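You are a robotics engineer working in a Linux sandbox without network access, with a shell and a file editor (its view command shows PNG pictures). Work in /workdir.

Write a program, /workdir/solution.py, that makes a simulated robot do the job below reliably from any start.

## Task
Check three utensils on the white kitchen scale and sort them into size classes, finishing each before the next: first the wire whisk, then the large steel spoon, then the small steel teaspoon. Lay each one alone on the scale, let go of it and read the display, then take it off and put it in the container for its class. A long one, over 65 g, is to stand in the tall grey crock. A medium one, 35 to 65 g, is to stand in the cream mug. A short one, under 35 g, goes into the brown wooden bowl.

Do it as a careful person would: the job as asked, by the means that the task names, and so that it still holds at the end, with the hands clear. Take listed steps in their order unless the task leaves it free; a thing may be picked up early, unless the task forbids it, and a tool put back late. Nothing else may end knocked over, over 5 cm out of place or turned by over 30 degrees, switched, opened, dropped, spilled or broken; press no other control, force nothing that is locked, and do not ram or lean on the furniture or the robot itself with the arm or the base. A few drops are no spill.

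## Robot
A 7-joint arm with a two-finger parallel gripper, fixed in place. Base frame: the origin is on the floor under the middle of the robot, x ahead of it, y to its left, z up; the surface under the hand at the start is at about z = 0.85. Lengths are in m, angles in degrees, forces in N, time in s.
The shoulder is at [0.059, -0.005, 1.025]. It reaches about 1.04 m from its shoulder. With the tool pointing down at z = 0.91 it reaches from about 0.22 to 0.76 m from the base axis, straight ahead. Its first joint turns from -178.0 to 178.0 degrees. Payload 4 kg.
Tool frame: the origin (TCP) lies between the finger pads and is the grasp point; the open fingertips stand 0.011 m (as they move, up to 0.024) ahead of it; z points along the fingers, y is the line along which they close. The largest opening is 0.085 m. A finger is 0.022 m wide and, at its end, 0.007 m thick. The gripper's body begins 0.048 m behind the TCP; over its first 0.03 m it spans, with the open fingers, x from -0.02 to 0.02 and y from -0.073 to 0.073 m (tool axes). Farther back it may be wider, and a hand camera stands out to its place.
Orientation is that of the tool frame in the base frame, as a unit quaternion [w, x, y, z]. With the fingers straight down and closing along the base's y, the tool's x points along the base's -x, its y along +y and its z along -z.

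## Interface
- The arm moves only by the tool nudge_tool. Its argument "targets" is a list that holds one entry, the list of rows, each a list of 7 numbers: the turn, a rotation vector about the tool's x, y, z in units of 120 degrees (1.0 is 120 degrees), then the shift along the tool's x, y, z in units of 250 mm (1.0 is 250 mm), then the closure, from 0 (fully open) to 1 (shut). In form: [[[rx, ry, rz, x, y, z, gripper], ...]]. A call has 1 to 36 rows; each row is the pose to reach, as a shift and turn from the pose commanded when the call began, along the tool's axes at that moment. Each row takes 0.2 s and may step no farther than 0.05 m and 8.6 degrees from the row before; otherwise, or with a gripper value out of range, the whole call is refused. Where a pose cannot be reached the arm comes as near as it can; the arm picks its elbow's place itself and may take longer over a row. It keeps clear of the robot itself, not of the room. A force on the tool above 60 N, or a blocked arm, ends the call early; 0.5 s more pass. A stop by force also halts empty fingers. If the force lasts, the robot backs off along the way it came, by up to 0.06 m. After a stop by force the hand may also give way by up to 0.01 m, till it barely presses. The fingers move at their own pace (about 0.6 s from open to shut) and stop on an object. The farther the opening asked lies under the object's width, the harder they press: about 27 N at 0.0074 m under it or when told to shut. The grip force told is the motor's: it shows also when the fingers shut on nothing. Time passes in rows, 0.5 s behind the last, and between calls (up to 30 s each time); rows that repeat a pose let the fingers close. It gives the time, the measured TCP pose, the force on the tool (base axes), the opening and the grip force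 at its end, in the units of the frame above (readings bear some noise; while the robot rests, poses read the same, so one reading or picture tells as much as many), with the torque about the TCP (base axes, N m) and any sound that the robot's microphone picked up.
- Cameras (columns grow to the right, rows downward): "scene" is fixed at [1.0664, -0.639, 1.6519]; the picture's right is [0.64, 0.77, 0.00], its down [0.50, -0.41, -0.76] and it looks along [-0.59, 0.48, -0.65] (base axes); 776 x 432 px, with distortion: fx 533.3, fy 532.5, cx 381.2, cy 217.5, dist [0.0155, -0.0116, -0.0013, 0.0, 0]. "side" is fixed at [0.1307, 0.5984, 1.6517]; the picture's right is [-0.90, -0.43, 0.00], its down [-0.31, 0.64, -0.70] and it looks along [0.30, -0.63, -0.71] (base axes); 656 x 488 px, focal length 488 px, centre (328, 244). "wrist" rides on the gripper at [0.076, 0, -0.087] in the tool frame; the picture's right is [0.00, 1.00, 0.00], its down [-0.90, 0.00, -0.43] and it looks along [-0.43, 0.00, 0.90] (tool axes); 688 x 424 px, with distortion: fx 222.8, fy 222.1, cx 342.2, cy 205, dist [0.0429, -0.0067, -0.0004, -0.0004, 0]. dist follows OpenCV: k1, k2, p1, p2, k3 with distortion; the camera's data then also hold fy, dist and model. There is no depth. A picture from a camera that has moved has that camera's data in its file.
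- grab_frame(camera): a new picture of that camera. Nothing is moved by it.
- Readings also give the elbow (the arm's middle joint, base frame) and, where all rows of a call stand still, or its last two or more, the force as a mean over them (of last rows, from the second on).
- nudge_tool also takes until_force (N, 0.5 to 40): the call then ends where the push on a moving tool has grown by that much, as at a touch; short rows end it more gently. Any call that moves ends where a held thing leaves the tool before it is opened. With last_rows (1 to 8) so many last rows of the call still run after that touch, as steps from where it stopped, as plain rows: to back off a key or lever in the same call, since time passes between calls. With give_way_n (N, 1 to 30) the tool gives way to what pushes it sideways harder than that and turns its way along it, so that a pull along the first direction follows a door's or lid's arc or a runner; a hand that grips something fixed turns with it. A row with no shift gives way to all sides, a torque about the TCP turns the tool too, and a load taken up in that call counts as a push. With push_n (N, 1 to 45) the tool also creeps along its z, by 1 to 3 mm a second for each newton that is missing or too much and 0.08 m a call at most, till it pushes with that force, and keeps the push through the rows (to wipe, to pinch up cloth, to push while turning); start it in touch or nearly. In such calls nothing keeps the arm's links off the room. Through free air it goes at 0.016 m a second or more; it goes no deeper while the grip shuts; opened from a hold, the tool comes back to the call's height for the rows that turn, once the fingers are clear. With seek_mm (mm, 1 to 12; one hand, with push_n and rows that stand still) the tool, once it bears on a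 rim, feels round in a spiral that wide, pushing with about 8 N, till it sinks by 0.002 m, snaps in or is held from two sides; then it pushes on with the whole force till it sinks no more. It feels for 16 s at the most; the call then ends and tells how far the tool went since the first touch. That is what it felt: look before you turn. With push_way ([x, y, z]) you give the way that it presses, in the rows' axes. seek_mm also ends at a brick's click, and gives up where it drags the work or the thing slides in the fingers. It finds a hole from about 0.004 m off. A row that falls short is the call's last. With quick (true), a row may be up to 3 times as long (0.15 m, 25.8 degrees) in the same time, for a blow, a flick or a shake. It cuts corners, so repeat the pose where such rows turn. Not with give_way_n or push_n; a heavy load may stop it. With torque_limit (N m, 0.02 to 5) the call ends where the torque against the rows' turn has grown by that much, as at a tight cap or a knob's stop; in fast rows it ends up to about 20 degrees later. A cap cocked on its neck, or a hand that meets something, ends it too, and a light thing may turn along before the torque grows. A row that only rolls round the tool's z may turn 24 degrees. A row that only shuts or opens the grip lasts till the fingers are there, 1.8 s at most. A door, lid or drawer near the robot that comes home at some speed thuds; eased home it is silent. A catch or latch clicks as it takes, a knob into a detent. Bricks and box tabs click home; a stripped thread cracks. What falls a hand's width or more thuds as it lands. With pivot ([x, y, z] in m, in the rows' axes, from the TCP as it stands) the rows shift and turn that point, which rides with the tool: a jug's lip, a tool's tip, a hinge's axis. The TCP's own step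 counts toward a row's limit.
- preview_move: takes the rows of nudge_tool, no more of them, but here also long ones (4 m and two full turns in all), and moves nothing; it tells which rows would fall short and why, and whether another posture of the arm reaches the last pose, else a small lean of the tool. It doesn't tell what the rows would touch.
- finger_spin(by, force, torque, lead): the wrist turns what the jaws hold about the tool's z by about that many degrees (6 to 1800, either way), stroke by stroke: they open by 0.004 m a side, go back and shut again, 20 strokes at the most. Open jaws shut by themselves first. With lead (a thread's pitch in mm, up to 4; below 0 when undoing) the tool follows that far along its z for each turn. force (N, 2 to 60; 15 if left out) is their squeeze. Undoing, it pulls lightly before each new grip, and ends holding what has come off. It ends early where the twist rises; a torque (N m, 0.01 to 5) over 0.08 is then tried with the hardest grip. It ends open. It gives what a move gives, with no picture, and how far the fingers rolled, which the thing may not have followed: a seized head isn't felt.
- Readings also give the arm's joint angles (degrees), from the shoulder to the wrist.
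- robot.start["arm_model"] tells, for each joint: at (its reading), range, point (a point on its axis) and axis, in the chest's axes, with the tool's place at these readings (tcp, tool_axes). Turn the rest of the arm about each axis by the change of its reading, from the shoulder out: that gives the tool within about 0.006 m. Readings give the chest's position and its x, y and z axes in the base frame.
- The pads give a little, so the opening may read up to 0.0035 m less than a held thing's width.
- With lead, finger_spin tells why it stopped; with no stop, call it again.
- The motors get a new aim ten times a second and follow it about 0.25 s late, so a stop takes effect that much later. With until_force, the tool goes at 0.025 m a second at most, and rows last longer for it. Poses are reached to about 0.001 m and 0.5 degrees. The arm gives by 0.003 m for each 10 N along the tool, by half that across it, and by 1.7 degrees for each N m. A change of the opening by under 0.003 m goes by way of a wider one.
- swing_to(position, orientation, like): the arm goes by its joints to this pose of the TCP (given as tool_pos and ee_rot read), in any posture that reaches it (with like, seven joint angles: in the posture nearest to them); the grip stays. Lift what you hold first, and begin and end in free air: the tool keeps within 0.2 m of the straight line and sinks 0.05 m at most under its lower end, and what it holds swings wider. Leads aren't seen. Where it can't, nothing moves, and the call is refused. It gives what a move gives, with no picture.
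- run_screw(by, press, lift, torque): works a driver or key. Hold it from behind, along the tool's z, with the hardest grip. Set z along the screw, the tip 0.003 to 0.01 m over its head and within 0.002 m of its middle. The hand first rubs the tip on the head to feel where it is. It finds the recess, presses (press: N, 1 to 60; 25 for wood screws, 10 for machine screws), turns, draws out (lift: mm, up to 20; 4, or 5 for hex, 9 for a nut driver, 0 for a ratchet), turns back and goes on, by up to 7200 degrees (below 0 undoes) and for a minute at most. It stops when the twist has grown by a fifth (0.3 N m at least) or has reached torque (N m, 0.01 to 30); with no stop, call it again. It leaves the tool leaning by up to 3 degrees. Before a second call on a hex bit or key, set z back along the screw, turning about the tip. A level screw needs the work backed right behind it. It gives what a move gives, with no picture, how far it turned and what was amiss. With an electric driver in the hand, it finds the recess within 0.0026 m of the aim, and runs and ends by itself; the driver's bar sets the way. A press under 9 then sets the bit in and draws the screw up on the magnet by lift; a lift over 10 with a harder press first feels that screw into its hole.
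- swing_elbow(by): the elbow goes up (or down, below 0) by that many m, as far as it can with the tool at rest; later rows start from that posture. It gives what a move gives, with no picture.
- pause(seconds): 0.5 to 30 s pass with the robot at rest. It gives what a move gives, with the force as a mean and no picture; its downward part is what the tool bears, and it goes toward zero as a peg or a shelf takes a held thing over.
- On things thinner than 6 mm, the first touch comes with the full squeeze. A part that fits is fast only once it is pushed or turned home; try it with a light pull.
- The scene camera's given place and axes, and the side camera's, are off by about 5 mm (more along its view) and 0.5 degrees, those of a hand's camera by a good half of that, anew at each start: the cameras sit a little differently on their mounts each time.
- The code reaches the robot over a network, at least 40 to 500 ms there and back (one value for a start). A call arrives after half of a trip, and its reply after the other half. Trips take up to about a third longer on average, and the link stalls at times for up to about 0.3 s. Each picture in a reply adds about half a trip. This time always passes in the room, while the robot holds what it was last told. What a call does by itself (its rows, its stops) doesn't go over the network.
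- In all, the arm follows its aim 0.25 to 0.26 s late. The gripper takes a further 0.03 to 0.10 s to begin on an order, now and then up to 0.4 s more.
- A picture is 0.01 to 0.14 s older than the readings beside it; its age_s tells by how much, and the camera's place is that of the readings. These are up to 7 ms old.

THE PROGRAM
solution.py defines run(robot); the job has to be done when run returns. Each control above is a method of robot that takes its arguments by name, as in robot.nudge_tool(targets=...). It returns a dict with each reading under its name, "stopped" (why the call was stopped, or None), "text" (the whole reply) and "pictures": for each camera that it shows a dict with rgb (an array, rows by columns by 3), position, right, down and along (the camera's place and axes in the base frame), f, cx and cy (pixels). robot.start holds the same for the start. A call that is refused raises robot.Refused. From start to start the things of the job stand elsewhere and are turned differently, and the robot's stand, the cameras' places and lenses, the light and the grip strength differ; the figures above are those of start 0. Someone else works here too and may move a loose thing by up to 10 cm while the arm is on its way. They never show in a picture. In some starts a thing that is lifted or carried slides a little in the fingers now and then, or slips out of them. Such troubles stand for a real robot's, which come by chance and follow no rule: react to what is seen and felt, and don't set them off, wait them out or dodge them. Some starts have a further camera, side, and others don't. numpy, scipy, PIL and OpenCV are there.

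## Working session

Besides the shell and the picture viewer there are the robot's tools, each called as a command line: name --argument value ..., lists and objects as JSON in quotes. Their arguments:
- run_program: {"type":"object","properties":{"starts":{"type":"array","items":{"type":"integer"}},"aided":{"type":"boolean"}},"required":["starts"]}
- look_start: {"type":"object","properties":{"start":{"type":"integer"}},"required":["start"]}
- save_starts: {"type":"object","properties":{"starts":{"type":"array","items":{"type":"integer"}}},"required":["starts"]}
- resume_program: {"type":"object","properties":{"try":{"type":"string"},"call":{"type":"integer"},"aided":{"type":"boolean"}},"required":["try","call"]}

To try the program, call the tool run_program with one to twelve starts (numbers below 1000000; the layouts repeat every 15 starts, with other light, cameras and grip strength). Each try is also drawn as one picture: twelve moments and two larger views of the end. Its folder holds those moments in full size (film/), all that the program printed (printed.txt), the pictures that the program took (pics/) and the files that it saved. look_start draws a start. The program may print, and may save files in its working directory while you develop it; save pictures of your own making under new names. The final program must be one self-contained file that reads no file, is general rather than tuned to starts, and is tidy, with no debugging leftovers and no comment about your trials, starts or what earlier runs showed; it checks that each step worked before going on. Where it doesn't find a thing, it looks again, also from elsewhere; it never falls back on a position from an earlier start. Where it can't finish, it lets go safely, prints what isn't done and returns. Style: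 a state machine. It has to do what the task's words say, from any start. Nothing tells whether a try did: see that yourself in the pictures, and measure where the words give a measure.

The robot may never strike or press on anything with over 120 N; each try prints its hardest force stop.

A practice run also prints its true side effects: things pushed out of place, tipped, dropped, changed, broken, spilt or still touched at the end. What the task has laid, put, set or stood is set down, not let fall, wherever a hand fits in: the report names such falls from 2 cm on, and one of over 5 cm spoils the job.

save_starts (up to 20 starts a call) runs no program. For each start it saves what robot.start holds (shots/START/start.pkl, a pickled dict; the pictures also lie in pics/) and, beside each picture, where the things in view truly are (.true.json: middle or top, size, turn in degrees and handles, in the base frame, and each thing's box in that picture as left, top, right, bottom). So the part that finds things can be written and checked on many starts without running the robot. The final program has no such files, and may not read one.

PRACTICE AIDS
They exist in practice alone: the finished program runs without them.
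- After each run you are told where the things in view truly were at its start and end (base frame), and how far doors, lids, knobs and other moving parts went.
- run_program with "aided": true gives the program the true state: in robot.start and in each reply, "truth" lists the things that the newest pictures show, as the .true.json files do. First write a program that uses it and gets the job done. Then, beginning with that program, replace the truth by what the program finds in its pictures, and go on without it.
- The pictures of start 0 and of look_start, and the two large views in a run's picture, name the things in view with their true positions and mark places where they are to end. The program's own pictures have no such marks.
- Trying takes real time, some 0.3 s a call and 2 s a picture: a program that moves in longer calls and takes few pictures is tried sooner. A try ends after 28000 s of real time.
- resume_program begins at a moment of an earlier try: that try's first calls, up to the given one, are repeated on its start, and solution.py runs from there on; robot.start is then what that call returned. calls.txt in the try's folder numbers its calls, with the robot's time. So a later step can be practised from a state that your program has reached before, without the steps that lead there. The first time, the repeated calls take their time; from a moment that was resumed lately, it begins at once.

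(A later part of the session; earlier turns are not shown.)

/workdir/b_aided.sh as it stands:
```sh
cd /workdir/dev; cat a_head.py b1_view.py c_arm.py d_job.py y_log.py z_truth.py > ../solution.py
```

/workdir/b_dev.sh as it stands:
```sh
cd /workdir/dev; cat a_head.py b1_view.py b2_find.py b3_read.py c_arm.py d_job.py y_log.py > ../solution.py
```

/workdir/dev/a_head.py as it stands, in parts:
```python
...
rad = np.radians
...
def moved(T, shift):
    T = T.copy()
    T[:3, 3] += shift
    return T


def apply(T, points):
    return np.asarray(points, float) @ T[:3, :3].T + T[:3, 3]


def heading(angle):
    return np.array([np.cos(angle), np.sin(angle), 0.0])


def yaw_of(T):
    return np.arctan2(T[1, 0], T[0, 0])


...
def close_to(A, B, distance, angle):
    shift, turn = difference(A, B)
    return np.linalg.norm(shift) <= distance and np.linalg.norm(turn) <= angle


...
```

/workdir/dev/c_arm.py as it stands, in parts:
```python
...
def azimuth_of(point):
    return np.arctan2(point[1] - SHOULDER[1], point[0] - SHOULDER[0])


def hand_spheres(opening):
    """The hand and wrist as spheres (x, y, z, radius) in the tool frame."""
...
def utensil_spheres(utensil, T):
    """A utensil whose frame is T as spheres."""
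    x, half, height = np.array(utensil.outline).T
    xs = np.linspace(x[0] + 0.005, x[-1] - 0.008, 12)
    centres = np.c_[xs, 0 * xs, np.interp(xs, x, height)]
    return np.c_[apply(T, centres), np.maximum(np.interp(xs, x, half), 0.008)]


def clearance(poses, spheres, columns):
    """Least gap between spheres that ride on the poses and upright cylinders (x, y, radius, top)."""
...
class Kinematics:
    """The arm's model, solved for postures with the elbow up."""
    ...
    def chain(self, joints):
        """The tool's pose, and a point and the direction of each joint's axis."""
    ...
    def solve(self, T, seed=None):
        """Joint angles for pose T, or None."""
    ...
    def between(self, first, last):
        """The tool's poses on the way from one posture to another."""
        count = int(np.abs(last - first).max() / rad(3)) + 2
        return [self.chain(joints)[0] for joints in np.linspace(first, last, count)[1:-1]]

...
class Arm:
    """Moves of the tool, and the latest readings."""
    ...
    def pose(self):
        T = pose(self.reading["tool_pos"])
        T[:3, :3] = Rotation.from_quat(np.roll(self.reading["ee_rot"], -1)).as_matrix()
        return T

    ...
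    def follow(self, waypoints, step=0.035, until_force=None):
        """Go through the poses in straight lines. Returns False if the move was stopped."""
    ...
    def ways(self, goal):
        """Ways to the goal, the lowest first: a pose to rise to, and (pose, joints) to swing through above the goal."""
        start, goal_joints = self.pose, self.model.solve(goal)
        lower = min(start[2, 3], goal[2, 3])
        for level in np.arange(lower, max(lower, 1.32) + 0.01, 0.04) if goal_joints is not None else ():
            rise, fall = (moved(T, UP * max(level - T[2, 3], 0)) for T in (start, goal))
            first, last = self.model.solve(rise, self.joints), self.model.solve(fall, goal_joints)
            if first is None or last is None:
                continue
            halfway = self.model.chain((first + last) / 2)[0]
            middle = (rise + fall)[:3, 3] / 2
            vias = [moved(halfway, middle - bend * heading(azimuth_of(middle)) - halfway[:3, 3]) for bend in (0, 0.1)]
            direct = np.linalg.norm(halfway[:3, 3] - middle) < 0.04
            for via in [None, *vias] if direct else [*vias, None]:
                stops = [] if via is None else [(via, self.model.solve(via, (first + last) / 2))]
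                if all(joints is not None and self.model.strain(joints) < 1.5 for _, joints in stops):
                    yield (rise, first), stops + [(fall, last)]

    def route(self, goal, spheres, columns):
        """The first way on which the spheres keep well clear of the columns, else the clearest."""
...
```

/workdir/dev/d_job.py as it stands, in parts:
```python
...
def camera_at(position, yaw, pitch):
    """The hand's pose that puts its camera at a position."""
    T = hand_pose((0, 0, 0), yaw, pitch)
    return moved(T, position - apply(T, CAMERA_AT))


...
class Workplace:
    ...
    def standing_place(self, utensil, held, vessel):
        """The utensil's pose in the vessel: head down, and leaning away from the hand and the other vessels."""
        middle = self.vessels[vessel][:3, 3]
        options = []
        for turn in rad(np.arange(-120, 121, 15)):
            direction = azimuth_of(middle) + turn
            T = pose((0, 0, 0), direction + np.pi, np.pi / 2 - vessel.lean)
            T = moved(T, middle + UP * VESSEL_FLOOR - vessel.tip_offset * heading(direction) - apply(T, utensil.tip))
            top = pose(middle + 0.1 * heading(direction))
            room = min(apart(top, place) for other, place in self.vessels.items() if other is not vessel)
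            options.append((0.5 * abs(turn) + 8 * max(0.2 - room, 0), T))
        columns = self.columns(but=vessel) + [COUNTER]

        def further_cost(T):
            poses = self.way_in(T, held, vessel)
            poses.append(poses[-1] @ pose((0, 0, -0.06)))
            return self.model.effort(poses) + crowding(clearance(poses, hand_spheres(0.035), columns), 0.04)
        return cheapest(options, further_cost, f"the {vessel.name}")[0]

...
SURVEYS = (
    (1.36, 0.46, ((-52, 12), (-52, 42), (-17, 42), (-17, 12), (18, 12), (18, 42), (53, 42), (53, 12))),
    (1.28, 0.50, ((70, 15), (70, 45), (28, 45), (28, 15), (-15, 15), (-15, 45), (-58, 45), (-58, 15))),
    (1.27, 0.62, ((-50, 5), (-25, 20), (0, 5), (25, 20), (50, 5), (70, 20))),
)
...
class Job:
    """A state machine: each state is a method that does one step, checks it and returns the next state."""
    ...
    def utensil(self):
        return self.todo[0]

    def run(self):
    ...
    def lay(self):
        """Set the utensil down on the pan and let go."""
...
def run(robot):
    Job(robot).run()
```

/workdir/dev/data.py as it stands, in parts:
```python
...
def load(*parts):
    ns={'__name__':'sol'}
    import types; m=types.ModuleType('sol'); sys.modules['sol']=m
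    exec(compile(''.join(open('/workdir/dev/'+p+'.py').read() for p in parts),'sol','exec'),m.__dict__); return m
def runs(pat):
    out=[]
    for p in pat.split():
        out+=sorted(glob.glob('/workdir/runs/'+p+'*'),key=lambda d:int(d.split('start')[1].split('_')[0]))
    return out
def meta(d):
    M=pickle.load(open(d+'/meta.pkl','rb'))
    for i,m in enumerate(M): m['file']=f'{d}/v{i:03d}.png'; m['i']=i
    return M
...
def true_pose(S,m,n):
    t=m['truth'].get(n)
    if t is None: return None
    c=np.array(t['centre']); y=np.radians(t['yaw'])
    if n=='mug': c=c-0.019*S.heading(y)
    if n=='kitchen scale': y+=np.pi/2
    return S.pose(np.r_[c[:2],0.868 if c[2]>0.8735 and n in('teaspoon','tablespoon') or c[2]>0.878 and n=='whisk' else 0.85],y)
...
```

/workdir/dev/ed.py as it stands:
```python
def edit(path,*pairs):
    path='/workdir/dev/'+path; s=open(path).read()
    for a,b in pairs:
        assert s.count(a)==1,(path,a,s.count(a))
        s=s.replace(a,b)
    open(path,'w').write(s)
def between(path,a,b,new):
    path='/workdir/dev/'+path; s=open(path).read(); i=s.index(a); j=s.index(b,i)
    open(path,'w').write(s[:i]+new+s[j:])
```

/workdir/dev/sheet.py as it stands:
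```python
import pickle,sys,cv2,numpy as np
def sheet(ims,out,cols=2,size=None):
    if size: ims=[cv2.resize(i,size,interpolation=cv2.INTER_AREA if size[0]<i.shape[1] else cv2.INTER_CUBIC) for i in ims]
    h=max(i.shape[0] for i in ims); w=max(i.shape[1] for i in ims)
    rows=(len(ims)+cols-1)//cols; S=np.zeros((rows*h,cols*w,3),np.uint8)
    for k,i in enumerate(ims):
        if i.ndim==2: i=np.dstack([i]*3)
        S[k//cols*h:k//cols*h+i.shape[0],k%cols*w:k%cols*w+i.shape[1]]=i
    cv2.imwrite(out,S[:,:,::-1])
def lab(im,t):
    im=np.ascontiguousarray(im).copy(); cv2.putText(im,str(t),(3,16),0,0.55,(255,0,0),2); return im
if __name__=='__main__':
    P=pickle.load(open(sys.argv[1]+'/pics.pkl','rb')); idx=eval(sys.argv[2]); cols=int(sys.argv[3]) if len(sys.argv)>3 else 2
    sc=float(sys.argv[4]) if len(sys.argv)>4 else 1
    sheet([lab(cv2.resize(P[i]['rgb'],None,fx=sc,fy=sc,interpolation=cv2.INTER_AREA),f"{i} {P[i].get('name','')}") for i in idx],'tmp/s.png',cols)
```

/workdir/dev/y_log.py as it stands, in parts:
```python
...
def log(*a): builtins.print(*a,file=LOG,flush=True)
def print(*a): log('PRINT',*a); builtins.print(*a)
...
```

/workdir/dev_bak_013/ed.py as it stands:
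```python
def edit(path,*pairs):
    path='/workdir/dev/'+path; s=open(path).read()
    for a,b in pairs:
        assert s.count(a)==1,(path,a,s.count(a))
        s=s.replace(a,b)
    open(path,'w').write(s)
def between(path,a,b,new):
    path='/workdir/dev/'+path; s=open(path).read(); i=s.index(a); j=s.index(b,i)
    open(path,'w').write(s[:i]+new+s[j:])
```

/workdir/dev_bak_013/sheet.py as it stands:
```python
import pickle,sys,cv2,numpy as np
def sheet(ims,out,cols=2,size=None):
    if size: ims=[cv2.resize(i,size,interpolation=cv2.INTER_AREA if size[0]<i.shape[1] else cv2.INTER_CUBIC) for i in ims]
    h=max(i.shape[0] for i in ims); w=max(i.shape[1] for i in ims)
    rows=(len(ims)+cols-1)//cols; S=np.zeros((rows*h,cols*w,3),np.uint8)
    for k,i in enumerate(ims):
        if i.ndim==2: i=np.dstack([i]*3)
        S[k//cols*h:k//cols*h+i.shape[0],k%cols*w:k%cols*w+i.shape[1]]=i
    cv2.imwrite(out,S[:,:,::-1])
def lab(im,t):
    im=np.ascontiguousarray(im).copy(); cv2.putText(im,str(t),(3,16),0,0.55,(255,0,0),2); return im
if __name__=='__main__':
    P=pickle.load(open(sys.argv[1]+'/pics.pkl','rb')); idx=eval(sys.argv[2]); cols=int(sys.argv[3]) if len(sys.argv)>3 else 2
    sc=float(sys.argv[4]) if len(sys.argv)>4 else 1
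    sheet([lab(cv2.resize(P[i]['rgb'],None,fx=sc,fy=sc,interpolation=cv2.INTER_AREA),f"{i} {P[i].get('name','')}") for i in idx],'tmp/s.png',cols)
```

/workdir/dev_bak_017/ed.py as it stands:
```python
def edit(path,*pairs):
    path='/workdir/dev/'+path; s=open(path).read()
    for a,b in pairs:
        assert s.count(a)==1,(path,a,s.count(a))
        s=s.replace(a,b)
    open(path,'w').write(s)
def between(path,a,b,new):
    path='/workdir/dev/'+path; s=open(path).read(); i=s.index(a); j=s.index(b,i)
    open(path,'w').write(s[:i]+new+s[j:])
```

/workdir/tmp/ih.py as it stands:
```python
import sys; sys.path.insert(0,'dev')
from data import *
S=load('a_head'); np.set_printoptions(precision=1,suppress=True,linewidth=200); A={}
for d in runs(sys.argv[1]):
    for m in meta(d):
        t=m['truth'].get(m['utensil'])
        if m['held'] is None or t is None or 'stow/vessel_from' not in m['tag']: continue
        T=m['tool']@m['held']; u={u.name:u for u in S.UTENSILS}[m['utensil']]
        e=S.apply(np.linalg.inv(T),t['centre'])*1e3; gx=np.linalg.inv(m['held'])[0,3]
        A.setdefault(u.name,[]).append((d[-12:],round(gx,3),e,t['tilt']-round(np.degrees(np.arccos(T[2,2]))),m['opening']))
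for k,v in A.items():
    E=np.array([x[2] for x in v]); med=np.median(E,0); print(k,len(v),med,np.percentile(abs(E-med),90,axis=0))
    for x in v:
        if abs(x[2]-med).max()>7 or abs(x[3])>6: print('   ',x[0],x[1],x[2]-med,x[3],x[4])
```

save_starts --starts '[20000,20001,20002,20003,20004,20005,20006,20007,20008,20009,20010,20011,20012,20013,20014,20015,20016,20017,20018,20019]'

```text
shots/20000: start.pkl, pics/000_scene.true.json, pics/000_wrist.true.json, pics/000_side.true.json
shots/20001: start.pkl, pics/000_scene.true.json, pics/000_wrist.true.json, pics/000_side.true.json
shots/20002: start.pkl, pics/000_scene.true.json, pics/000_wrist.true.json, pics/000_side.true.json
shots/20003: start.pkl, pics/000_scene.true.json, pics/000_wrist.true.json, pics/000_side.true.json
shots/20004: start.pkl, pics/000_scene.true.json, pics/000_wrist.true.json, pics/000_side.true.json
shots/20005: start.pkl, pics/000_scene.true.json, pics/000_wrist.true.json, pics/000_side.true.json
shots/20006: start.pkl, pics/000_scene.true.json, pics/000_wrist.true.json, pics/000_side.true.json
shots/20007: start.pkl, pics/000_scene.true.json, pics/000_wrist.true.json, pics/000_side.true.json
shots/20008: start.pkl, pics/000_scene.true.json, pics/000_wrist.true.json, pics/000_side.true.json
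shots/20009: start.pkl, pics/000_scene.true.json, pics/000_wrist.true.json, pics/000_side.true.json
shots/20010: start.pkl, pics/000_scene.true.json, pics/000_wrist.true.json, pics/000_side.true.json
shots/20011: start.pkl, pics/000_scene.true.json, pics/000_wrist.true.json, pics/000_side.true.json
shots/20012: start.pkl, pics/000_scene.true.json, pics/000_wrist.true.json, pics/000_side.true.json
shots/20013: start.pkl, pics/000_scene.true.json, pics/000_wrist.true.json, pics/000_side.true.json
shots/20014: start.pkl, pics/000_scene.true.json, pics/000_wrist.true.json, pics/000_side.true.json
shots/20015: start.pkl, pics/000_scene.true.json, pics/000_wrist.true.json, pics/000_side.true.json
shots/20016: start.pkl, pics/000_scene.true.json, pics/000_wrist.true.json, pics/000_side.true.json
shots/20017: start.pkl, pics/000_scene.true.json, pics/000_wrist.true.json, pics/000_side.true.json
shots/20018: start.pkl, pics/000_scene.true.json, pics/000_wrist.true.json, pics/000_side.true.json
shots/20019: start.pkl, pics/000_scene.true.json, pics/000_wrist.true.json, pics/000_side.true.json
```

save_starts --starts '[20020,20021,20022,20023,20024,20025,20026,20027,20028,20029,20030,20031,20032,20033,20034,20035,20036,20037,20038,20039]'

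```text
shots/20020: start.pkl, pics/000_scene.true.json, pics/000_wrist.true.json, pics/000_side.true.json
shots/20021: start.pkl, pics/000_scene.true.json, pics/000_wrist.true.json, pics/000_side.true.json
shots/20022: start.pkl, pics/000_scene.true.json, pics/000_wrist.true.json, pics/000_side.true.json
shots/20023: start.pkl, pics/000_scene.true.json, pics/000_wrist.true.json, pics/000_side.true.json
shots/20024: start.pkl, pics/000_scene.true.json, pics/000_wrist.true.json, pics/000_side.true.json
shots/20025: start.pkl, pics/000_scene.true.json, pics/000_wrist.true.json, pics/000_side.true.json
shots/20026: start.pkl, pics/000_scene.true.json, pics/000_wrist.true.json, pics/000_side.true.json
shots/20027: start.pkl, pics/000_scene.true.json, pics/000_wrist.true.json, pics/000_side.true.json
shots/20028: start.pkl, pics/000_scene.true.json, pics/000_wrist.true.json, pics/000_side.true.json
shots/20029: start.pkl, pics/000_scene.true.json, pics/000_wrist.true.json, pics/000_side.true.json
shots/20030: start.pkl, pics/000_scene.true.json, pics/000_wrist.true.json, pics/000_side.true.json
shots/20031: start.pkl, pics/000_scene.true.json, pics/000_wrist.true.json, pics/000_side.true.json
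shots/20032: start.pkl, pics/000_scene.true.json, pics/000_wrist.true.json, pics/000_side.true.json
shots/20033: start.pkl, pics/000_scene.true.json, pics/000_wrist.true.json, pics/000_side.true.json
shots/20034: start.pkl, pics/000_scene.true.json, pics/000_wrist.true.json, pics/000_side.true.json
shots/20035: start.pkl, pics/000_scene.true.json, pics/000_wrist.true.json, pics/000_side.true.json
shots/20036: start.pkl, pics/000_scene.true.json, pics/000_wrist.true.json, pics/000_side.true.json
shots/20037: start.pkl, pics/000_scene.true.json, pics/000_wrist.true.json, pics/000_side.true.json
shots/20038: start.pkl, pics/000_scene.true.json, pics/000_wrist.true.json, pics/000_side.true.json
shots/20039: start.pkl, pics/000_scene.true.json, pics/000_wrist.true.json, pics/000_side.true.json
```

```bash
cd /workdir && export OMP_NUM_THREADS=1 OPENBLAS_NUM_THREADS=1; python3 - <<'P'
import sys; sys.path.insert(0,'dev')
from ed import *
edit('c_arm.py',
("""            first, last = self.model.solve(rise, self.joints), self.model.solve(fall, goal_joints)
""","""            first = self.model.solve(rise, self.joints) if level > start[2, 3] else self.joints
            last = self.model.solve(fall, goal_joints)
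"""))
P
cat > tmp/first.py <<'P'
import sys; sys.path.insert(0,'dev')
from data import *
S=load('a_head','b1_view','b2_find','b3_read','c_arm','d_job'); np.set_printoptions(precision=3,suppress=True,linewidth=200)
rows=[]
for f in glob.glob('shots/*/start.pkl'):
    st=pickle.load(open(f,'rb')); n=int(f.split('/')[1])
    class R: start=st
    arm=S.Arm(R); out=[]
    for height,reach,dirs in S.SURVEYS[:1]:
        az,p=S.rad(dirs[0]); goal=S.camera_at(np.r_[S.SHOULDER,height]+reach*S.heading(az),az,p)
        sp=S.hand_spheres(0.085); cols=S.ROBOT_COLUMNS+[S.COUNTER]
        try:
            rise,stops=arm.route(goal,sp,cols); j=arm.joints; poses=[]
            for T,fj in stops: poses+=arm.model.between(j,fj); j=fj
            out.append('%d stops rise %.2f gap %.3f zmin %.2f'%(len(stops),rise[2,3]-arm.pose[2,3],S.clearance(poses,sp,S.ROBOT_COLUMNS),min(T[2,3] for T in poses)))
        except S.Trouble as e: out.append('FAIL')
    rows.append((n%15,n,np.array(st['tool_pos']),np.round(st['joint angles']).astype(int),out))
for r in sorted(rows,key=lambda r:r[:2]): print(*r)
P
python3 tmp/first.py
```

```text
0 0 [ 0.355 -0.124  1.201] [  -7    1   17   77    0  102 -156] ['1 stops rise 0.00 gap 0.211 zmin 1.20']
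0 15 [ 0.376 -0.013  1.231] [110 -24  73  72  25 114 152] ['2 stops rise 0.00 gap 0.216 zmin 1.23']
0 20010 [ 0.367 -0.082  1.227] [  10    2   26   72   -1  107 -164] ['1 stops rise 0.00 gap 0.222 zmin 1.23']
0 20025 [ 0.28  -0.252  1.201] [ -26    3   25   75   -1  102 -129] ['1 stops rise 0.00 gap 0.232 zmin 1.20']
1 1 [0.397 0.231 1.201] [ 28  15 -10  61   2 104 144] ['2 stops rise 0.00 gap 0.196 zmin 1.20']
1 16 [0.093 0.364 1.201] [ 89   8   5  69  -1 103  96] ['2 stops rise 0.00 gap 0.075 zmin 1.21']
1 20011 [0.356 0.122 1.201] [ 17   2  -6  76   0 102 158] ['2 stops rise 0.00 gap 0.184 zmin 1.20']
1 20026 [0.329 0.183 1.201] [ 35   2   1  76   0 102 146] ['2 stops rise 0.00 gap 0.165 zmin 1.20']
2 2 [0.056 0.371 1.201] [ 89   9  -1  68   0 103  90] ['2 stops rise 0.00 gap 0.067 zmin 1.21']
2 17 [0.145 0.347 1.201] [ 77   7   1  71   0 102 104] ['2 stops rise 0.00 gap 0.089 zmin 1.20']
2 20012 [0.187 0.326 1.201] [ 70   6   1  72   0 102 112] ['2 stops rise 0.00 gap 0.103 zmin 1.20']
2 20027 [0.412 0.171 1.201] [ 10  13 -22  64   5 104 150] ['2 stops rise 0.00 gap 0.205 zmin 1.20']
3 3 [ 0.373 -0.049  1.201] [-126  -25  -73   75  -26  110 -135] ['2 stops rise 0.00 gap 0.200 zmin 1.21']
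3 18 [ 0.373 -0.053  1.201] [-126  -25  -73   75  -26  110 -134] ['2 stops rise 0.00 gap 0.201 zmin 1.21']
3 20013 [0.361 0.105 1.201] [ 17   2  -2  76   0 102 161] ['2 stops rise 0.00 gap 0.189 zmin 1.20']
3 20028 [0.375 0.029 1.227] [115 -22  75  73  23 112 148] ['2 stops rise 0.00 gap 0.207 zmin 1.23']
4 4 [0.327 0.186 1.27 ] [ 34   6  -1  59   0 116 145] ['2 stops rise 0.00 gap 0.180 zmin 1.26']
4 19 [ 0.374 -0.043  1.201] [104 -28  69  78  28 110 153] ['2 stops rise 0.00 gap 0.197 zmin 1.20']
4 20014 [0.351 0.134 1.231] [ 22   3  -3  69   0 108 156] ['2 stops rise 0.00 gap 0.186 zmin 1.23']
4 20029 [0.389 0.167 1.248] [ 12  12 -20  56   4 112 149] ['2 stops rise 0.00 gap 0.203 zmin 1.25']
5 5 [0.408 0.211 1.201] [ 21  15 -15  61   4 104 146] ['2 stops rise 0.00 gap 0.201 zmin 1.20']
5 20000 [0.401 0.226 1.201] [ 29  14  -6  61   2 104 145] ['2 stops rise 0.00 gap 0.197 zmin 1.20']
5 20015 [0.374 0.045 1.226] [124 -29  68  73  30 116 135] ['2 stops rise 0.00 gap 0.201 zmin 1.23']
5 20030 [0.38  0.259 1.201] [ 33  15  -9  60   2 104 139] ['2 stops rise 0.00 gap 0.187 zmin 1.20']
6 6 [0.331 0.179 1.241] [ 33   4   0  66   0 110 147] ['2 stops rise 0.00 gap 0.174 zmin 1.24']
6 20001 [0.36  0.111 1.201] [123 -17  79  78  17 104 140] ['2 stops rise 0.00 gap 0.182 zmin 1.20']
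6 20016 [0.374 0.046 1.201] [-59  12 -85  75  13 103 157] ['2 stops rise 0.00 gap 0.202 zmin 1.20']
6 20031 [ 0.368 -0.078  1.23 ] [   2    2   17   70   -1  108 -165] ['1 stops rise 0.00 gap 0.224 zmin 1.23']
7 7 [ 0.35  -0.137  1.201] [   1    1   27   77    0  102 -154] ['1 stops rise 0.00 gap 0.213 zmin 1.20']
7 20002 [ 0.358 -0.288  1.201] [ -42   15    3   60   -1  105 -135] ['1 stops rise 0.00 gap 0.293 zmin 1.20']
7 20017 [0.374 0.043 1.201] [109 -16  78  78  17 104 152] ['2 stops rise 0.00 gap 0.199 zmin 1.20']
7 20032 [ 0.364 -0.094  1.201] [   1    1   19   77    0  102 -162] ['1 stops rise 0.00 gap 0.207 zmin 1.20']
8 8 [ 0.294 -0.234  1.201] [ -19    3   29   76   -1  102 -133] ['1 stops rise 0.00 gap 0.231 zmin 1.20']
8 20003 [ 0.285 -0.246  1.201] [ -22    3   28   75   -1  102 -130] ['1 stops rise 0.00 gap 0.232 zmin 1.20']
8 20018 [ 0.325 -0.191  1.201] [  -6    2   32   76   -1  102 -142] ['1 stops rise 0.00 gap 0.225 zmin 1.20']
8 20033 [0.374 0.04  1.201] [108 -16  78  78  16 104 153] ['2 stops rise 0.00 gap 0.200 zmin 1.20']
9 9 [ 0.367 -0.277  1.201] [ -39   15    5   60   -1  105 -137] ['1 stops rise 0.00 gap 0.292 zmin 1.20']
9 20004 [0.347 0.144 1.227] [ 27   3   0  70   0 107 154] ['2 stops rise 0.00 gap 0.182 zmin 1.23']
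9 20019 [0.365 0.09  1.201] [113 -10  83  78  10 103 152] ['2 stops rise 0.00 gap 0.190 zmin 1.20']
9 20034 [0.397 0.175 1.201] [ 12  11 -20  66   4 103 149] ['2 stops rise 0.00 gap 0.198 zmin 1.20']
10 10 [0.088 0.365 1.201] [ 90   8   5  69  -1 103  95] ['2 stops rise 0.00 gap 0.074 zmin 1.21']
10 20005 [0.107 0.361 1.201] [ 83   8   1  70   0 103  98] ['2 stops rise 0.00 gap 0.079 zmin 1.21']
10 20020 [0.124 0.355 1.201] [ 82   7   3  70   0 103 101] ['2 stops rise 0.00 gap 0.083 zmin 1.20']
10 20035 [0.409 0.209 1.201] [ 21  15 -14  61   4 104 146] ['2 stops rise 0.00 gap 0.202 zmin 1.20']
11 11 [0.344 0.153 1.261] [ 23   5  -6  61   1 114 151] ['2 stops rise 0.00 gap 0.187 zmin 1.26']
11 41 [0.404 0.218 1.201] [ 24  15 -12  61   3 104 145] ['2 stops rise 0.00 gap 0.199 zmin 1.20']
11 20006 [0.434 0.153 1.201] [  4  16 -28  62   7 104 151] ['2 stops rise 0.00 gap 0.217 zmin 1.20']
11 20021 [0.379 0.26  1.201] [ 38  15  -2  61   0 104 141] ['2 stops rise 0.00 gap 0.187 zmin 1.20']
11 20036 [0.369 0.275 1.201] [ 40  15  -2  60   0 105 138] ['2 stops rise 0.00 gap 0.182 zmin 1.20']
12 12 [0.401 0.226 1.201] [ 26  15 -11  61   3 104 144] ['2 stops rise 0.00 gap 0.197 zmin 1.20']
12 20007 [0.404 0.152 1.201] [  2  12 -30  67   6 103 151] ['2 stops rise 0.00 gap 0.203 zmin 1.20']
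12 20022 [0.273 0.26  1.201] [ 52   4   2  74   0 102 130] ['2 stops rise 0.00 gap 0.137 zmin 1.20']
12 20037 [0.208 0.314 1.201] [ 67   5   2  72   0 102 116] ['2 stops rise 0.00 gap 0.111 zmin 1.20']
13 13 [0.371 0.064 1.201] [119 -22  74  78  22 107 141] ['2 stops rise 0.00 gap 0.192 zmin 1.20']
13 20008 [0.199 0.319 1.201] [ 68   6   3  72   0 102 114] ['2 stops rise 0.00 gap 0.107 zmin 1.20']
13 20023 [0.334 0.316 1.201] [ 50  16   2  59   0 105 131] ['2 stops rise 0.00 gap 0.167 zmin 1.20']
13 20038 [0.273 0.259 1.223] [ 53   4   3  69   0 106 130] ['2 stops rise 0.00 gap 0.142 zmin 1.22']
14 14 [0.43  0.161 1.201] [  0  16 -35  61  10 105 148] ['2 stops rise 0.00 gap 0.215 zmin 1.20']
14 134 [0.306 0.218 1.266] [ 42   6   0  59   0 115 139] ['2 stops rise 0.00 gap 0.168 zmin 1.26']
14 20009 [0.292 0.237 1.235] [ 51   4   6  67   0 109 135] ['2 stops rise 0.00 gap 0.153 zmin 1.24']
14 20024 [0.199 0.319 1.201] [ 68   6   3  72   0 102 114] ['2 stops rise 0.00 gap 0.108 zmin 1.20']
14 20039 [0.331 0.18  1.201] [ 34   2   1  76   0 102 147] ['2 stops rise 0.00 gap 0.166 zmin 1.20']
```

```bash
cd /workdir && grep -h "PRINT" runs/01[3-9]*/log.txt runs/02*/log.txt | grep -v " g, for\|: in the" | sed 's/PRINT [a-z]*: //' | sort | uniq -c | sort -rn; grep -l "no clear way" runs/*/printed.txt; export OMP_NUM_THREADS=1 OPENBLAS_NUM_THREADS=1; python3 tmp/su.py 025 110 | grep -v "no clear way" | cut -c1-230; python3 tmp/ih.py 025
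```

```text
     73 the handle is not in the fingers
     30 it is not seen between the fingers
     17 there is no clear way for the arm
     15 the teaspoon is out of reach
     11 it is not seen in the bowl
      8 it was not found
      8 a place to look from is out of reach
      7 it is not seen in the mug
      4 the tablespoon is out of reach
      3 the mug is not where it was
      3 PRINT Not done: tablespoon, teaspoon
      2 PRINT Not done: teaspoon
      1 a move was stopped
      1 PRINT Not done: whisk, tablespoon, teaspoon
      1 PRINT CRASH
runs/008_start19/printed.txt
runs/011_start15/printed.txt
runs/025_start134/printed.txt
025_start130
    ['END 415.8']
    [48] scene ['find_vessel', 'bowl'] err [  1.  -27.5   0.    0. ]
    [51] scene ['find_vessel', 'bowl'] err [  0.9 -27.9   0.    0. ]
025_start131
    ['END 422.7']
    [48] scene ['find_vessel', 'bowl'] err [  4.6 -24.2   0.    0. ]
    [51] scene ['find_vessel', 'bowl'] err [  4.7 -23.8   0.    0. ]
025_start132
    ['END 480.1']
    [37] tablespoon: it is not seen between the fingers <- > still_lying False [0.494 0.167 0.868] -180 ERR -23.4 -16.4 -3.6 tilt 0
025_start133
    ['END 438.3']
    [17] whisk: it is not seen between the fingers <- > still_lying False [ 0.652 -0.136  0.85 ] -162 ERR 1.8 -67.9 -12.4 tilt 36
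    [18] locate whisk err [-13.3 -13.4   9.4  36. ] 0.48
    [19] locate whisk err [-8.3 -4.2  2.2 36. ] 0.5
    [23] weigh whisk err [-1.9 -6.2  2.1 36. ] 0.54
    [26] locate whisk err [-3.6 -4.8  2.3 36. ] 0.57Traceback (most recent call last):
  File "/workdir/tmp/su.py", line 12, in <module>
    p=[x for x in L[:i] if x.startswith('  mv') or x.startswith('    >')][-1]
      ~~~~~~~~~~~~~~~~~~~~~~~~~~~~~~~~~~~~~~~~~~~~~~~~~~~~~~~~~~~~~~~~~~~^^^^
IndexError: list index out of range
Traceback (most recent call last):
  File "/workdir/tmp/ih.py", line 5, in <module>
    for m in meta(d):
             ~~~~^^^
  File "/workdir/dev/data.py", line 14, in meta
    M=pickle.load(open(d+'/meta.pkl','rb'))
                  ~~~~^^^^^^^^^^^^^^^^^^^^
FileNotFoundError: [Errno 2] No such file or directory: '/workdir/runs/025_start134/meta.pkl'
```

```bash
cd /workdir && mv runs/025_start134 runs/x025_start134; export OMP_NUM_THREADS=1 OPENBLAS_NUM_THREADS=1; python3 tmp/su.py 025 130 | tail -n +16 | cut -c1-250; python3 tmp/ih.py 025; grep -l "is out of reach" runs/01[3-9]*/log.txt runs/02*/log.txt
```

```text
    [19] locate whisk err [-8.3 -4.2  2.2 36. ] 0.5
    [23] weigh whisk err [-1.9 -6.2  2.1 36. ] 0.54
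    [26] locate whisk err [-3.6 -4.8  2.3 36. ] 0.57
025_start135 ['END 425.2']
025_start136 ['END 379.1']
025_start137
    ['END 418.4']
    [16] locate whisk err [-0.5 -5.7  2.3  0. ] 0.78
025_start138 ['END 498.8']
025_start139
    ['END 466.2']
    [43] teaspoon: it is not seen between the fingers <- > still_lying False [0.19  0.171 0.85 ] 128 ERR 51.2 17.1 1.3 tilt 18
025_start404
    ['END 587.6']
    [16] locate whisk err [-8.5 -5.5  2.   0. ] 0.47
    [24] whisk: the handle is not in the fingers <- mv pick/rise 156.2 [0.4126 0.1807 0.9535] [0.0, 0.8, 0.1] 0.0027 0.1 [ 30  12  -2 113  10  46 140]
    [39] mv pick/rise 307.3 [0.5268 0.1767 0.9119] [0.3, 0.0, 2.9] 0.0023 0.0 [ 20  33  -1  88   1  60 -22] dz -0.0406 stopped in row 3: the held thing left the tool; the commanded pose is now the measured one
    [39] tablespoon: the handle is not in the fingers <- mv pick/rise 307.3 [0.5268 0.1767 0.9119] [0.3, 0.0, 2.9] 0.0023 0.0 [ 20  33  -1  88   1  60 -22] dz -0.0406 stopped in row 3: th
    [47] teaspoon: the handle is not in the fingers <- mv SW lay 3.8s 93 deg [0.437 0.228 0.936] 0.0022 [30 24 -1 97  1 59 33] off 38 95.0 the held thing left the tool; the commanded po
    [48] locate teaspoon None 0.49
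    [49] locate teaspoon None 0.55
    [49] teaspoon: it was not found <- > find_utensil None (in view) {'whi': [0.22, 0.21], 'tab': [0.31, 0.3], 'tea': [0.55, 0.46]}
    [59] teaspoon: the handle is not in the fingers <- mv SW lay 5.0s 63 deg [0.486 0.148 0.938] 0.0025 [17 25 -3 95  1 60 70] off 3 0.6 the held thing left the tool; the commanded pose
025_start10088
    ['END 492.4']
    [16] locate whisk err [ 1.  -4.8  2.6  0. ] 0.76
    [17] whisk: the handle is not in the fingers <- mv pick/rise 112.1 [ 0.3098 -0.6313  0.9361] [-1.0, 0.3, 0.3] 0.0012 0.0 [-66  48   1  55   4  66 -23]
    [19] whisk: the handle is not in the fingers <- mv SW lay 2.7s 34 deg [ 0.394 -0.44   0.938] 0.0026 [-51  30   1  88   3  51 -17] off 0 1.7 the held thing left the tool; the comm
    [20] locate whisk None 0.25
    [21] locate whisk err [ 0.3 -6.3  2.5  0. ] 0.5
    [49] teaspoon: the handle is not in the fingers <- mv SW lay 2.0s 25 deg [ 0.445 -0.21   0.975] 0.0023 [-28  22   0  93   0  66 -14] off 1 10.2 the held thing left the tool; the com
    [50] locate teaspoon None 0.54
    [61] scene > find_vessel bowl None (in view)
dz lay tablespoon 7.10 7.40 8.20 | dz lay teaspoon 7.60 8.00 10.40 | dz lay whisk 7.10 7.45 20.50 | dz pick tablespoon 21.10 21.40 22.20 | dz pick teaspoon 21.60 21.80 22.40 | dz pick whisk 20.60 20.90 21.90 | dz stow tablespoon 17.30 20.70 22.60 | d
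whisk 11 [ 1.1  0.6 23.3] [3.3 1.  0.9]
tablespoon 11 [-1.7  0.1  9.6] [2.4 1.  1. ]
teaspoon 11 [-1.1 -0.   7.3] [1.6 1.1 1.2]
runs/013_start32/log.txt
runs/013_start41/log.txt
runs/021_start10088/log.txt
```

```bash
cd /workdir && ls -t tmp/*.py | head -60 | tr '\n' ' '; echo; grep -l "standing_place\|laying_place" tmp/*.py dev/*.py; python3 - <<'P'
import json
print(json.dumps(json.load(open('/workdir/shots/134/pics/000_scene.true.json')))[:900])
P
```

```text
tmp/first.py tmp/r134.py tmp/exp_sq.py tmp/ih.py tmp/sl.py tmp/sv2.py tmp/sv.py tmp/vw.py tmp/ft5.py tmp/ft4.py tmp/ft3.py tmp/pv2.py tmp/ft2.py tmp/ft.py tmp/pv.py tmp/col2.py tmp/col.py tmp/sc.py tmp/ev4b.py tmp/ev4.py tmp/sh2.py tmp/gp.py tmp/hd.py tmp/ge.py tmp/vc4.py tmp/vc3.py tmp/vc2.py tmp/vc.py tmp/su.py tmp/fp.py tmp/ins.py tmp/low3.py tmp/low2.py tmp/low.py tmp/oc.py tmp/oc2.py tmp/gl.py tmp/rt.py tmp/solution_aided_old.py tmp/lcd.py tmp/vv.py tmp/ev3.py tmp/ev2.py tmp/tr.py tmp/o1.py tmp/w2.py tmp/w1.py tmp/cal.py tmp/cal2.py tmp/v3.py tmp/v2.py tmp/ev1.py tmp/avg.py tmp/rd.py tmp/hand.py tmp/tab.py 
tmp/solution_aided_old.py
dev/d_job.py
{"time_s": 0.0, "things": [{"name": "whisk", "centre": [0.567, -0.096, 0.873], "size": [0.249, 0.048, 0.046], "yaw": -5.0, "tilt": 0, "foot_top_z": [0.85, 0.896], "handles": [[0.507, -0.092, 0.864]], "box": [343, 144, 425, 177]}, {"name": "kitchen scale pan", "top": [0.484, 0.178, 0.868], "size": [0.146, 0.14], "yaw": -45.0}, {"name": "utensil crock", "centre": [0.644, 0.461, 0.93], "size": [0.125, 0.122, 0.16], "yaw": 36.0, "tilt": 0, "foot_top_z": [0.85, 1.01], "box": [174, 227, 266, 335]}, {"name": "tablespoon", "centre": [0.306, 0.107, 0.859], "size": [0.198, 0.041, 0.019], "yaw": 129.0, "tilt": 0, "foot_top_z": [0.85, 0.869], "handles": [[0.325, 0.084, 0.859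]], "box": [436, 210, 479, 266]}, {"name": "mug", "centre": [0.703, 0.287, 0.897], "size": [0.116, 0.078, 0.095], "yaw": -45.0, "tilt": 0, "foot_top_z": [0.85, 0.945], "handles": [[0.741, 0.249, 0.905]], "box": [234, 203, 280, 26
```

```bash
cd /workdir && export OMP_NUM_THREADS=1 OPENBLAS_NUM_THREADS=1; cat > tmp/dry.py <<'P'
import sys,os,io,time,contextlib; sys.path.insert(0,'dev')
from data import *
from scipy.spatial.transform import Rotation as Ro
S=load('a_head','b1_view','b2_find','b3_read','c_arm','d_job'); np.set_printoptions(precision=3,suppress=True,linewidth=200)
NAMES={'whisk':'whisk','tablespoon':'tablespoon','teaspoon':'teaspoon','scale':'kitchen scale','crock':'utensil crock','mug':'mug','bowl':'wooden bowl'}
if not os.path.exists('tmp/lay.pkl'):
    L={}
    for d in runs('018 021 025 017 016'):
        n=int(d.split('start')[1])%15
        if n in L or not os.path.exists(d+'/meta.pkl'): continue
        W={}
        for m in meta(d)[:8]:
            for k,v in NAMES.items():
                if v in m['truth'] and k not in W: W[k]=true_pose(S,m,v)
        if len(W)==7: L[n]=W
    pickle.dump(L,open('tmp/lay.pkl','wb'))
L=pickle.load(open('tmp/lay.pkl','rb'))
STARTS={}
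for f in glob.glob('shots/*/start.pkl'):
    st=pickle.load(open(f,'rb')); st.pop('pictures'); STARTS.setdefault(int(f.split('/')[1])%15,[]).append(st)
class Robot:
    class Refused(Exception): pass
    def __init__(s,st,W):
        s.start=st; s.W=W; s.m=S.Kinematics(st); s.m.low,s.m.high=S.rad(st['arm_model']['range']).T.copy(); s.q=S.rad(st['joint angles']); s.T=s.m.chain(s.q)[0]; s.w=0.085; s.f=0; s.held=None; s.short=0
    def rd(s,stopped=None):
        if s.held is not None: s.W[s.held[0]]=s.T@s.held[1]
        return {'tool_pos':s.T[:3,3].copy(),'ee_rot':np.roll(Ro.from_matrix(s.T[:3,:3]).as_quat(),1),'joint angles':np.degrees(s.q),'grip_width':s.w,'finger_force':s.f,'ft_force':[0,0,0],'stopped':stopped}
    def pause(s,seconds): return s.rd()
    def swing_to(s,position,orientation,like): s.q=S.rad(like); s.T=s.m.chain(s.q)[0]; return s.rd()
    def nudge_tool(s,targets,until_force=None):
        O=s.T.copy(); rows=targets[0]
        for r in rows[::-1][::3][::-1]:
            D=np.eye(4); D[:3,:3]=Ro.from_rotvec(np.array(r[:3])*S.rad(120)).as_matrix(); D[:3,3]=np.array(r[3:6])*.25
            q=s.m.solve(O@D,s.q)
            if q is None: s.short+=1; break
            s.q,s.T=q,O@D
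        w=0.085*(1-rows[-1][6])
        if w<0.003:
            if s.held is None: n=s.job.utensil.name; s.held=(n,np.linalg.inv(s.T)@s.W[n])
            s.w,s.f=0.008,25
        else:
            if s.held is not None:
                s.rd(); n=s.held[0]; s.held=None; T=s.W[n]
                if abs(T[2,0])<0.3:
                    P=S.pose((*T[:2,3],0),S.yaw_of(T))
                    if s.rng.random()<0.4: P=shove(s.rng,s.W,n,P)
                    s.W[n]=settle(s.W,P)
            s.w,s.f=w,0
        return s.rd('force' if until_force else None)
def settle(W,P):
    P=P.copy(); l=S.apply(np.linalg.inv(W['scale']),P[:3,3]); P[2,3]=0.85+0.018*bool(abs(l[0])<.11 and abs(l[1])<.085); return P
def discs(n,T):
    U={u.name:u for u in S.UTENSILS}; V={v.name:v for v in S.VESSELS}
    if n in U: return S.utensil_spheres(U[n],T)[:,[0,1,3]]
    if n in V: return np.array([(*T[:2,3],V[n].radius)]+([(*S.apply(T,(.057,0,0))[:2],.018)] if n=='mug' else []))
    return np.array([(*S.apply(T,(x,y,0))[:2],0.032) for x in(-.08,-.04,0,.04,.08) for y in(-.055,0,.055)])
def shove(rng,W,n,T):
    on=n!='scale' and settle(W,T)[2,3]>0.86
    for _ in range(50):
        P=S.moved(T,rng.uniform(.03,.1)*S.heading(rng.uniform(0,7)))@S.pose(yaw=rng.uniform(-.35,.35)); a=discs(n,P)
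        if on and settle(W,P)[2,3]<0.86: continue
        if all((np.linalg.norm(a[:,None,:2]-b[:,:2],axis=2)-a[:,2:]-b[:,2]).min()>0.004 for k in W if k!=n and not(on and k=='scale') for b in [discs(k,W[k])]) and np.hypot(P[0,3]-.06,P[1,3])>.17: return P
    return T
class V:
    position=np.zeros(3)
    def hide(s,*a): pass
def once(seed,verbose=False):
    rng=np.random.default_rng(seed); lay=sorted(L)[seed%len(L)]; W={k:v.copy() for k,v in L[lay].items()}
    for n in W:
        if rng.random()<(0.5 if n in('whisk','tablespoon','teaspoon') else 0.15): W[n]=shove(rng,W,n,W[n])
    W0=dict(W)
    R=Robot(STARTS[lay][rng.integers(len(STARTS[lay]))],W); R.rng=rng; job=R.job=S.Job(R)
    job.arm.picture=lambda camera='wrist':V()
    S.mount_error=lambda *a:np.zeros(3); S.find_scale=lambda *a,**k:W['scale']; S.find_vessel=lambda v,ves,n:W[ves.name]
    S.likely_vessels=lambda v,ves:[W[ves.name]]; S.likely_utensils=lambda v,u,f:[W[u.name]]; S.find_utensil=lambda v,u,*a:W[u.name]
    S.still_lying=lambda *a:True; S.edges_inside=lambda *a:1; S.has_gained=lambda *a:abs(W[job.utensil.name][2,0])>.3
    S.read_display=lambda *a:{'whisk':75,'tablespoon':46,'teaspoon':24}[job.utensil.name]*int(W[job.utensil.name][2,3]>.86 and abs(W[job.utensil.name][2,0])<.3)
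    def feel(goal,beyond,force,via=()):
        job.arm.follow([*via,goal],0.02); return 0.0 if S.close_to(job.arm.pose,goal,.003,.02) else None
    job.feel=feel
    out=io.StringIO()
    with contextlib.redirect_stdout(out): job.run()
    lines=[l for l in out.getvalue().split('\n') if l and ' g, for' not in l and ': in the' not in l and 'well on the pan' not in l]
    if lines or R.short:
        import collections
        print(seed,'layout',lay,'FAIL' if job.todo else 'ok','short',R.short,dict(collections.Counter(lines)),flush=True)
        if job.todo: n=job.utensil.name; print('    ',n,W[n][:3,3],round(np.degrees(S.yaw_of(W[n]))),'hand',job.arm.pose[:3,3],np.degrees(job.arm.joints).round(),{k:W[k][:2,3] for k in('scale','crock','mug','bowl')},flush=True)
    return job,R
if __name__=='__main__':
    print(sorted(L)); t=time.time()
    for seed in range(int(sys.argv[1]),int(sys.argv[2])): once(seed)
    print('done',time.time()-t)
P
timeout 500 python3 tmp/dry.py 0 15
```

```text
[0, 1, 2, 3, 4, 5, 6, 7, 8, 9, 10, 11, 12, 13, 14]
done 49.788955211639404
```

```bash
cd /workdir && export OMP_NUM_THREADS=1 OPENBLAS_NUM_THREADS=1; (timeout 570 python3 tmp/dry.py 15 160 > tmp/d1.txt 2>&1 &  timeout 570 python3 tmp/dry.py 160 300 > tmp/d2.txt 2>&1; wait); cat tmp/d1.txt tmp/d2.txt | cut -c1-330
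```

```text
[0, 1, 2, 3, 4, 5, 6, 7, 8, 9, 10, 11, 12, 13, 14]
52 layout 7 FAIL short 0 {'whisk: the crock is out of reach': 10, 'Not done: whisk, tablespoon, teaspoon': 1}
     whisk [ 0.447 -0.073  0.868] -152 hand [ 0.517 -0.036  0.95 ] [-1. 33.  0. 81.  6. 77. 27.] {'scale': array([ 0.429, -0.068]), 'crock': array([0.845, 0.258]), 'mug': array([ 0.675, -0.132]), 'bowl': array([0.548, 0.137])}
59 layout 14 FAIL short 0 {'whisk: the crock is out of reach': 9, 'Not done: whisk, tablespoon, teaspoon': 1}
     whisk [0.506 0.128 0.868] -95 hand [0.461 0.09  1.036] [  6.   3.  -1. 109. -10.  50.  27.] {'scale': array([0.524, 0.125]), 'crock': array([0.717, 0.526]), 'mug': array([0.69, 0.3 ]), 'bowl': array([0.417, 0.525])}
[0, 1, 2, 3, 4, 5, 6, 7, 8, 9, 10, 11, 12, 13, 14]
199 layout 4 FAIL short 0 {'tablespoon: the mug is out of reach': 11, 'Not done: tablespoon, teaspoon': 1}
     tablespoon [0.601 0.062 0.868] 180 hand [0.641 0.062 0.95 ] [ 6. 42.  0. 63. -0. 75. -6.] {'scale': array([0.588, 0.049]), 'crock': array([0.679, 0.243]), 'mug': array([0.844, 0.271]), 'bowl': array([0.565, 0.575])}
229 layout 4 FAIL short 0 {'teaspoon: the bowl is out of reach': 14, 'Not done: teaspoon': 1}
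     teaspoon [0.638 0.024 0.868] 178 hand [0.668 0.023 0.95 ] [ 2. 46.  0. 55. -0. 79. -4.] {'scale': array([0.625, 0.012]), 'crock': array([0.679, 0.243]), 'mug': array([0.806, 0.184]), 'bowl': array([0.633, 0.596])}
```

```bash
cd /workdir && python3 - <<'P'
import glob,re,numpy as np
for f in sorted(glob.glob('runs/*/log.txt')):
    for l in open(f):
        m=re.match(r'\s+MOVED (.*?) \[(.*?)\] \[(.*?)\]',l)
        if m and m.group(1) in('mug','utensil crock','wooden bowl','kitchen scale'):
            a,b=(np.array(x.split(),float) for x in m.groups()[1:])
            if np.linalg.norm(a-b)>0.012: print(f.split('/')[1],m.group(1),a,b,round(np.linalg.norm(a-b),3))
P
grep -h "side effects" runs/*/printed.txt | head -3
```

```text
017_start53 utensil crock [ 0.597 -0.017  0.93 ] [ 0.647 -0.044  0.93 ] 0.057
```

```bash
cd /workdir && export OMP_NUM_THREADS=1 OPENBLAS_NUM_THREADS=1; python3 - <<'P'
import sys; sys.path.insert(0,'dev')
from ed import *
edit('d_job.py',
("""        \"\"\"The utensil's pose in the vessel: head down, and leaning away from the hand and the other vessels.\"\"\"
""","""        \"\"\"The utensil's pose in the vessel: head down, and leaning away from the hand and the other vessels.

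        Where the vessel is too far off for that, the utensil is set down more upright.
        \"\"\"
"""),
("""        for turn in rad(np.arange(-120, 121, 15)):
            direction = azimuth_of(middle) + turn
            T = pose((0, 0, 0), direction + np.pi, np.pi / 2 - vessel.lean)
""","""        for turn, steeper in product(rad(np.arange(-120, 121, 15)), rad([0, 14])):
            direction = azimuth_of(middle) + turn
            T = pose((0, 0, 0), direction + np.pi, np.pi / 2 - vessel.lean + steeper)
"""),
("options.append((0.5 * abs(turn) + 8 * max(0.2 - room, 0), T))","options.append((0.5 * abs(turn) + 20 * steeper + 8 * max(0.2 - room, 0), T))"))
P
cat > tmp/dry2.py <<'P'
import sys; sys.path.insert(0,'tmp')
from dry import *
for s in (52,59,199,229):
    job,R=once(s); print(s,[u.name for u in job.todo])
P
python3 tmp/dry2.py | cut -c1-300; grep -n "MOVED utensil crock" -B12 -A25 runs/017_start53/log.txt | cut -c1-170 | head -60
```

```text
52 []
59 []
199 layout 4 FAIL short 0 {'tablespoon: the mug is out of reach': 11, 'Not done: tablespoon, teaspoon': 1}
     tablespoon [0.601 0.062 0.868] 180 hand [0.641 0.062 0.95 ] [ 6. 42.  0. 63. -0. 75. -6.] {'scale': array([0.588, 0.049]), 'crock': array([0.679, 0.243]), 'mug': array([0.844, 0.271]), 'bowl': array([0.565, 0.575])}
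199 ['tablespoon', 'teaspoon']
229 []
34-  mv SW find_vessels/verified_vessel/look_for_vessel 6.5s 63 deg [0.637 0.158 1.119] 0.0851 [  7  23  -3  70 -13  65  34] off 2 0.6 
35-  pic 10 find_vessels/verified_vessel/look_for_vessel wrist
36-    > find_vessel bowl [0.734 0.234 0.85 ] 0 ERR -1.3 -1.2 0.0 tilt 0
37-  mv SW find_vessels/verified_vessel/look_for_vessel 5.0s 67 deg [0.612 0.236 1.119] 0.0851 [ 31  23   3  70  12  65 -33] off 2 0.3 
38-  pic 11 find_vessels/verified_vessel/look_for_vessel wrist
39-    > find_vessel bowl [0.733 0.234 0.85 ] 0 ERR -1.5 -0.7 0.0 tilt 0
40-== choose whisk cpu 16.0
41-    > likely_utensils [ 0.305 -0.563  0.85 ] 91 ERR -0.5 -2.6 2.3 tilt 0 | [0.211 0.143 0.85 ] 88 ERR 703.7 103.3 -0.9 tilt 0 | [0.211 0.121 0.85 ] 88 ERR 681.2 102.7 
42-== check_scale whisk cpu 18.8
43-  mv SW check_scale/look_at_scale 5.9s 37 deg [0.461 0.018 1.048] 0.0851 [  8   2   6 107   0  54   1] off 6 0.4 
44-  mv SW check_scale/look_at_scale 4.3s 68 deg [ 0.309 -0.2    0.976] 0.0851 [-44  -2  10 126 -22  46  68] off 12 0.5 
45-  pic 12 check_scale/look_at_scale wrist
46:   MOVED utensil crock [ 0.597 -0.017  0.93 ] [ 0.647 -0.044  0.93 ] -111.0 0
47-    > find_scale [ 0.409 -0.2    0.85 ] 0 ERR -0.0 -0.2 0.0 tilt 0
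48-    > read_display 0 0.040 0.085 0 6
49-  mv SW check_scale/look_at_scale 3.2s 11 deg [ 0.313 -0.2    0.957] 0.0851 [-44   0  10 129 -24  42  71] off 11 0.6 
50-  pic 13 check_scale/look_at_scale wrist
51-    > find_scale [ 0.409 -0.2    0.85 ] -0 ERR -0.4 -0.3 -0.0 tilt 0
52-    > read_display 0 0.042 0.088 0 6
53-== locate whisk cpu 20.9
54-  mv SW locate/look_for_utensil 7.3s 110 deg [ 0.303 -0.478  0.988] 0.0851 [-56  22   2  93  12  48 -38] off 1 0.6 
55-  pic 14 locate/look_for_utensil wrist
56-    > find_utensil [ 0.306 -0.563  0.85 ] 91 ERR -0.6 -4.2 2.3 tilt 0 {'whi': [0.71, 0.22], 'tab': [0.56, 0.45], 'tea': [0.46, 0.45]}
57-== pick whisk cpu 22.7
58-    > grasp x -0.075 dir [-0.21  0.   -0.98] cost 0.33 stands False
59-  mv SW pick 2.5s 36 deg [ 0.308 -0.632  0.91 ] 0.0383 [-66  49   1  57   4  63 -24] off 0 0.2 
60-  pic 15 pick wrist
61-    > still_lying True 0.69 0.58 0.02 [  5.  -2. -10.] [ 0.306 -0.563  0.85 ] 91 ERR -0.6 -4.2 2.3 tilt 0
62-  mv pick 104.2 [ 0.308  -0.6331  0.8983] [-0.5, 0.3, -0.2] 0.0383 0.1 [-66  50   1  58   4  61 -23] 
63-  mv pick/feel 106.9 [ 0.3074 -0.632   0.8745] [-0.1, 0.4, 0.6] 0.0383 0.4 [-66  51   1  60   4  58 -24] dz 0.0210 stopped in row 10: the force on the tool
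64-  mv pick/rise 107.8 [ 0.3077 -0.6318  0.8757] [-0.1, -0.5, 0.3] 0.0383 0.1 [-66  51   1  60   4  58 -24] 
65-  mv pick/rise 110.8 [ 0.3076 -0.6319  0.9354] [-0.3, 0.1, -1.0] 0.0203 28.9 [-66  48   1  55   4  66 -23] 
66-== lay whisk cpu 22.8
67-  mv SW lay 2.5s 33 deg [ 0.392 -0.44   0.938] 0.0203 [-50  30   2  88   2  51 -17] off 1 0.7 
68-  mv SW lay 1.9s 21 deg [ 0.477 -0.25   0.94 ] 0.0203 [-28  22   2 101   4  45 -18] off 1 0.8 
69-  mv lay 116.3 [ 0.4753 -0.2504  0.914 ] [0.2, 0.3, 0.0] 0.0203 28.8 [-28  24   2 103   4  41 -18] 
70-  mv lay/feel 118.9 [ 0.4756 -0.2496  0.8942] [-0.6, 0.4, 0.6] 0.0203 29.0 [-28  26   2 105   4  38 -19] dz 0.0077 stopped in row 9: the force on the tool 
71-  mv lay/rise 121.3 [ 0.4761 -0.2497  0.9339] [0.0, 1.1, 0.3] 0.0383 0.1 [-28  23   2 101   3  45 -18] 
```

```bash
cd /workdir && export OMP_NUM_THREADS=1 OPENBLAS_NUM_THREADS=1; sed -i 's/rad(\[0, 14\])/rad([0, 14, 28])/' dev/d_job.py; python3 tmp/dry2.py | cut -c1-300; (timeout 500 python3 tmp/dry.py 300 420 > tmp/d1.txt 2>&1 &  timeout 500 python3 tmp/dry.py 420 540 > tmp/d2.txt 2>&1; wait); cat tmp/d1.txt tmp/d2.txt | cut -c1-330; sh b_dev.sh
```

```text
52 []
59 []
199 []
229 []
[0, 1, 2, 3, 4, 5, 6, 7, 8, 9, 10, 11, 12, 13, 14]
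373 layout 13 FAIL short 0 {'teaspoon: there is no clear way for the arm': 10, 'Not done: teaspoon': 1}
     teaspoon [0.526 0.231 0.868] 164 hand [0.441 0.093 1.036] [  2.   2.  -2. 110. -16.  54.  50.] {'scale': array([0.492, 0.144]), 'crock': array([0.585, 0.314]), 'mug': array([0.727, 0.227]), 'bowl': array([0.451, 0.661])}
done 421.0131411552429
[0, 1, 2, 3, 4, 5, 6, 7, 8, 9, 10, 11, 12, 13, 14]
done 415.94334602355957
```

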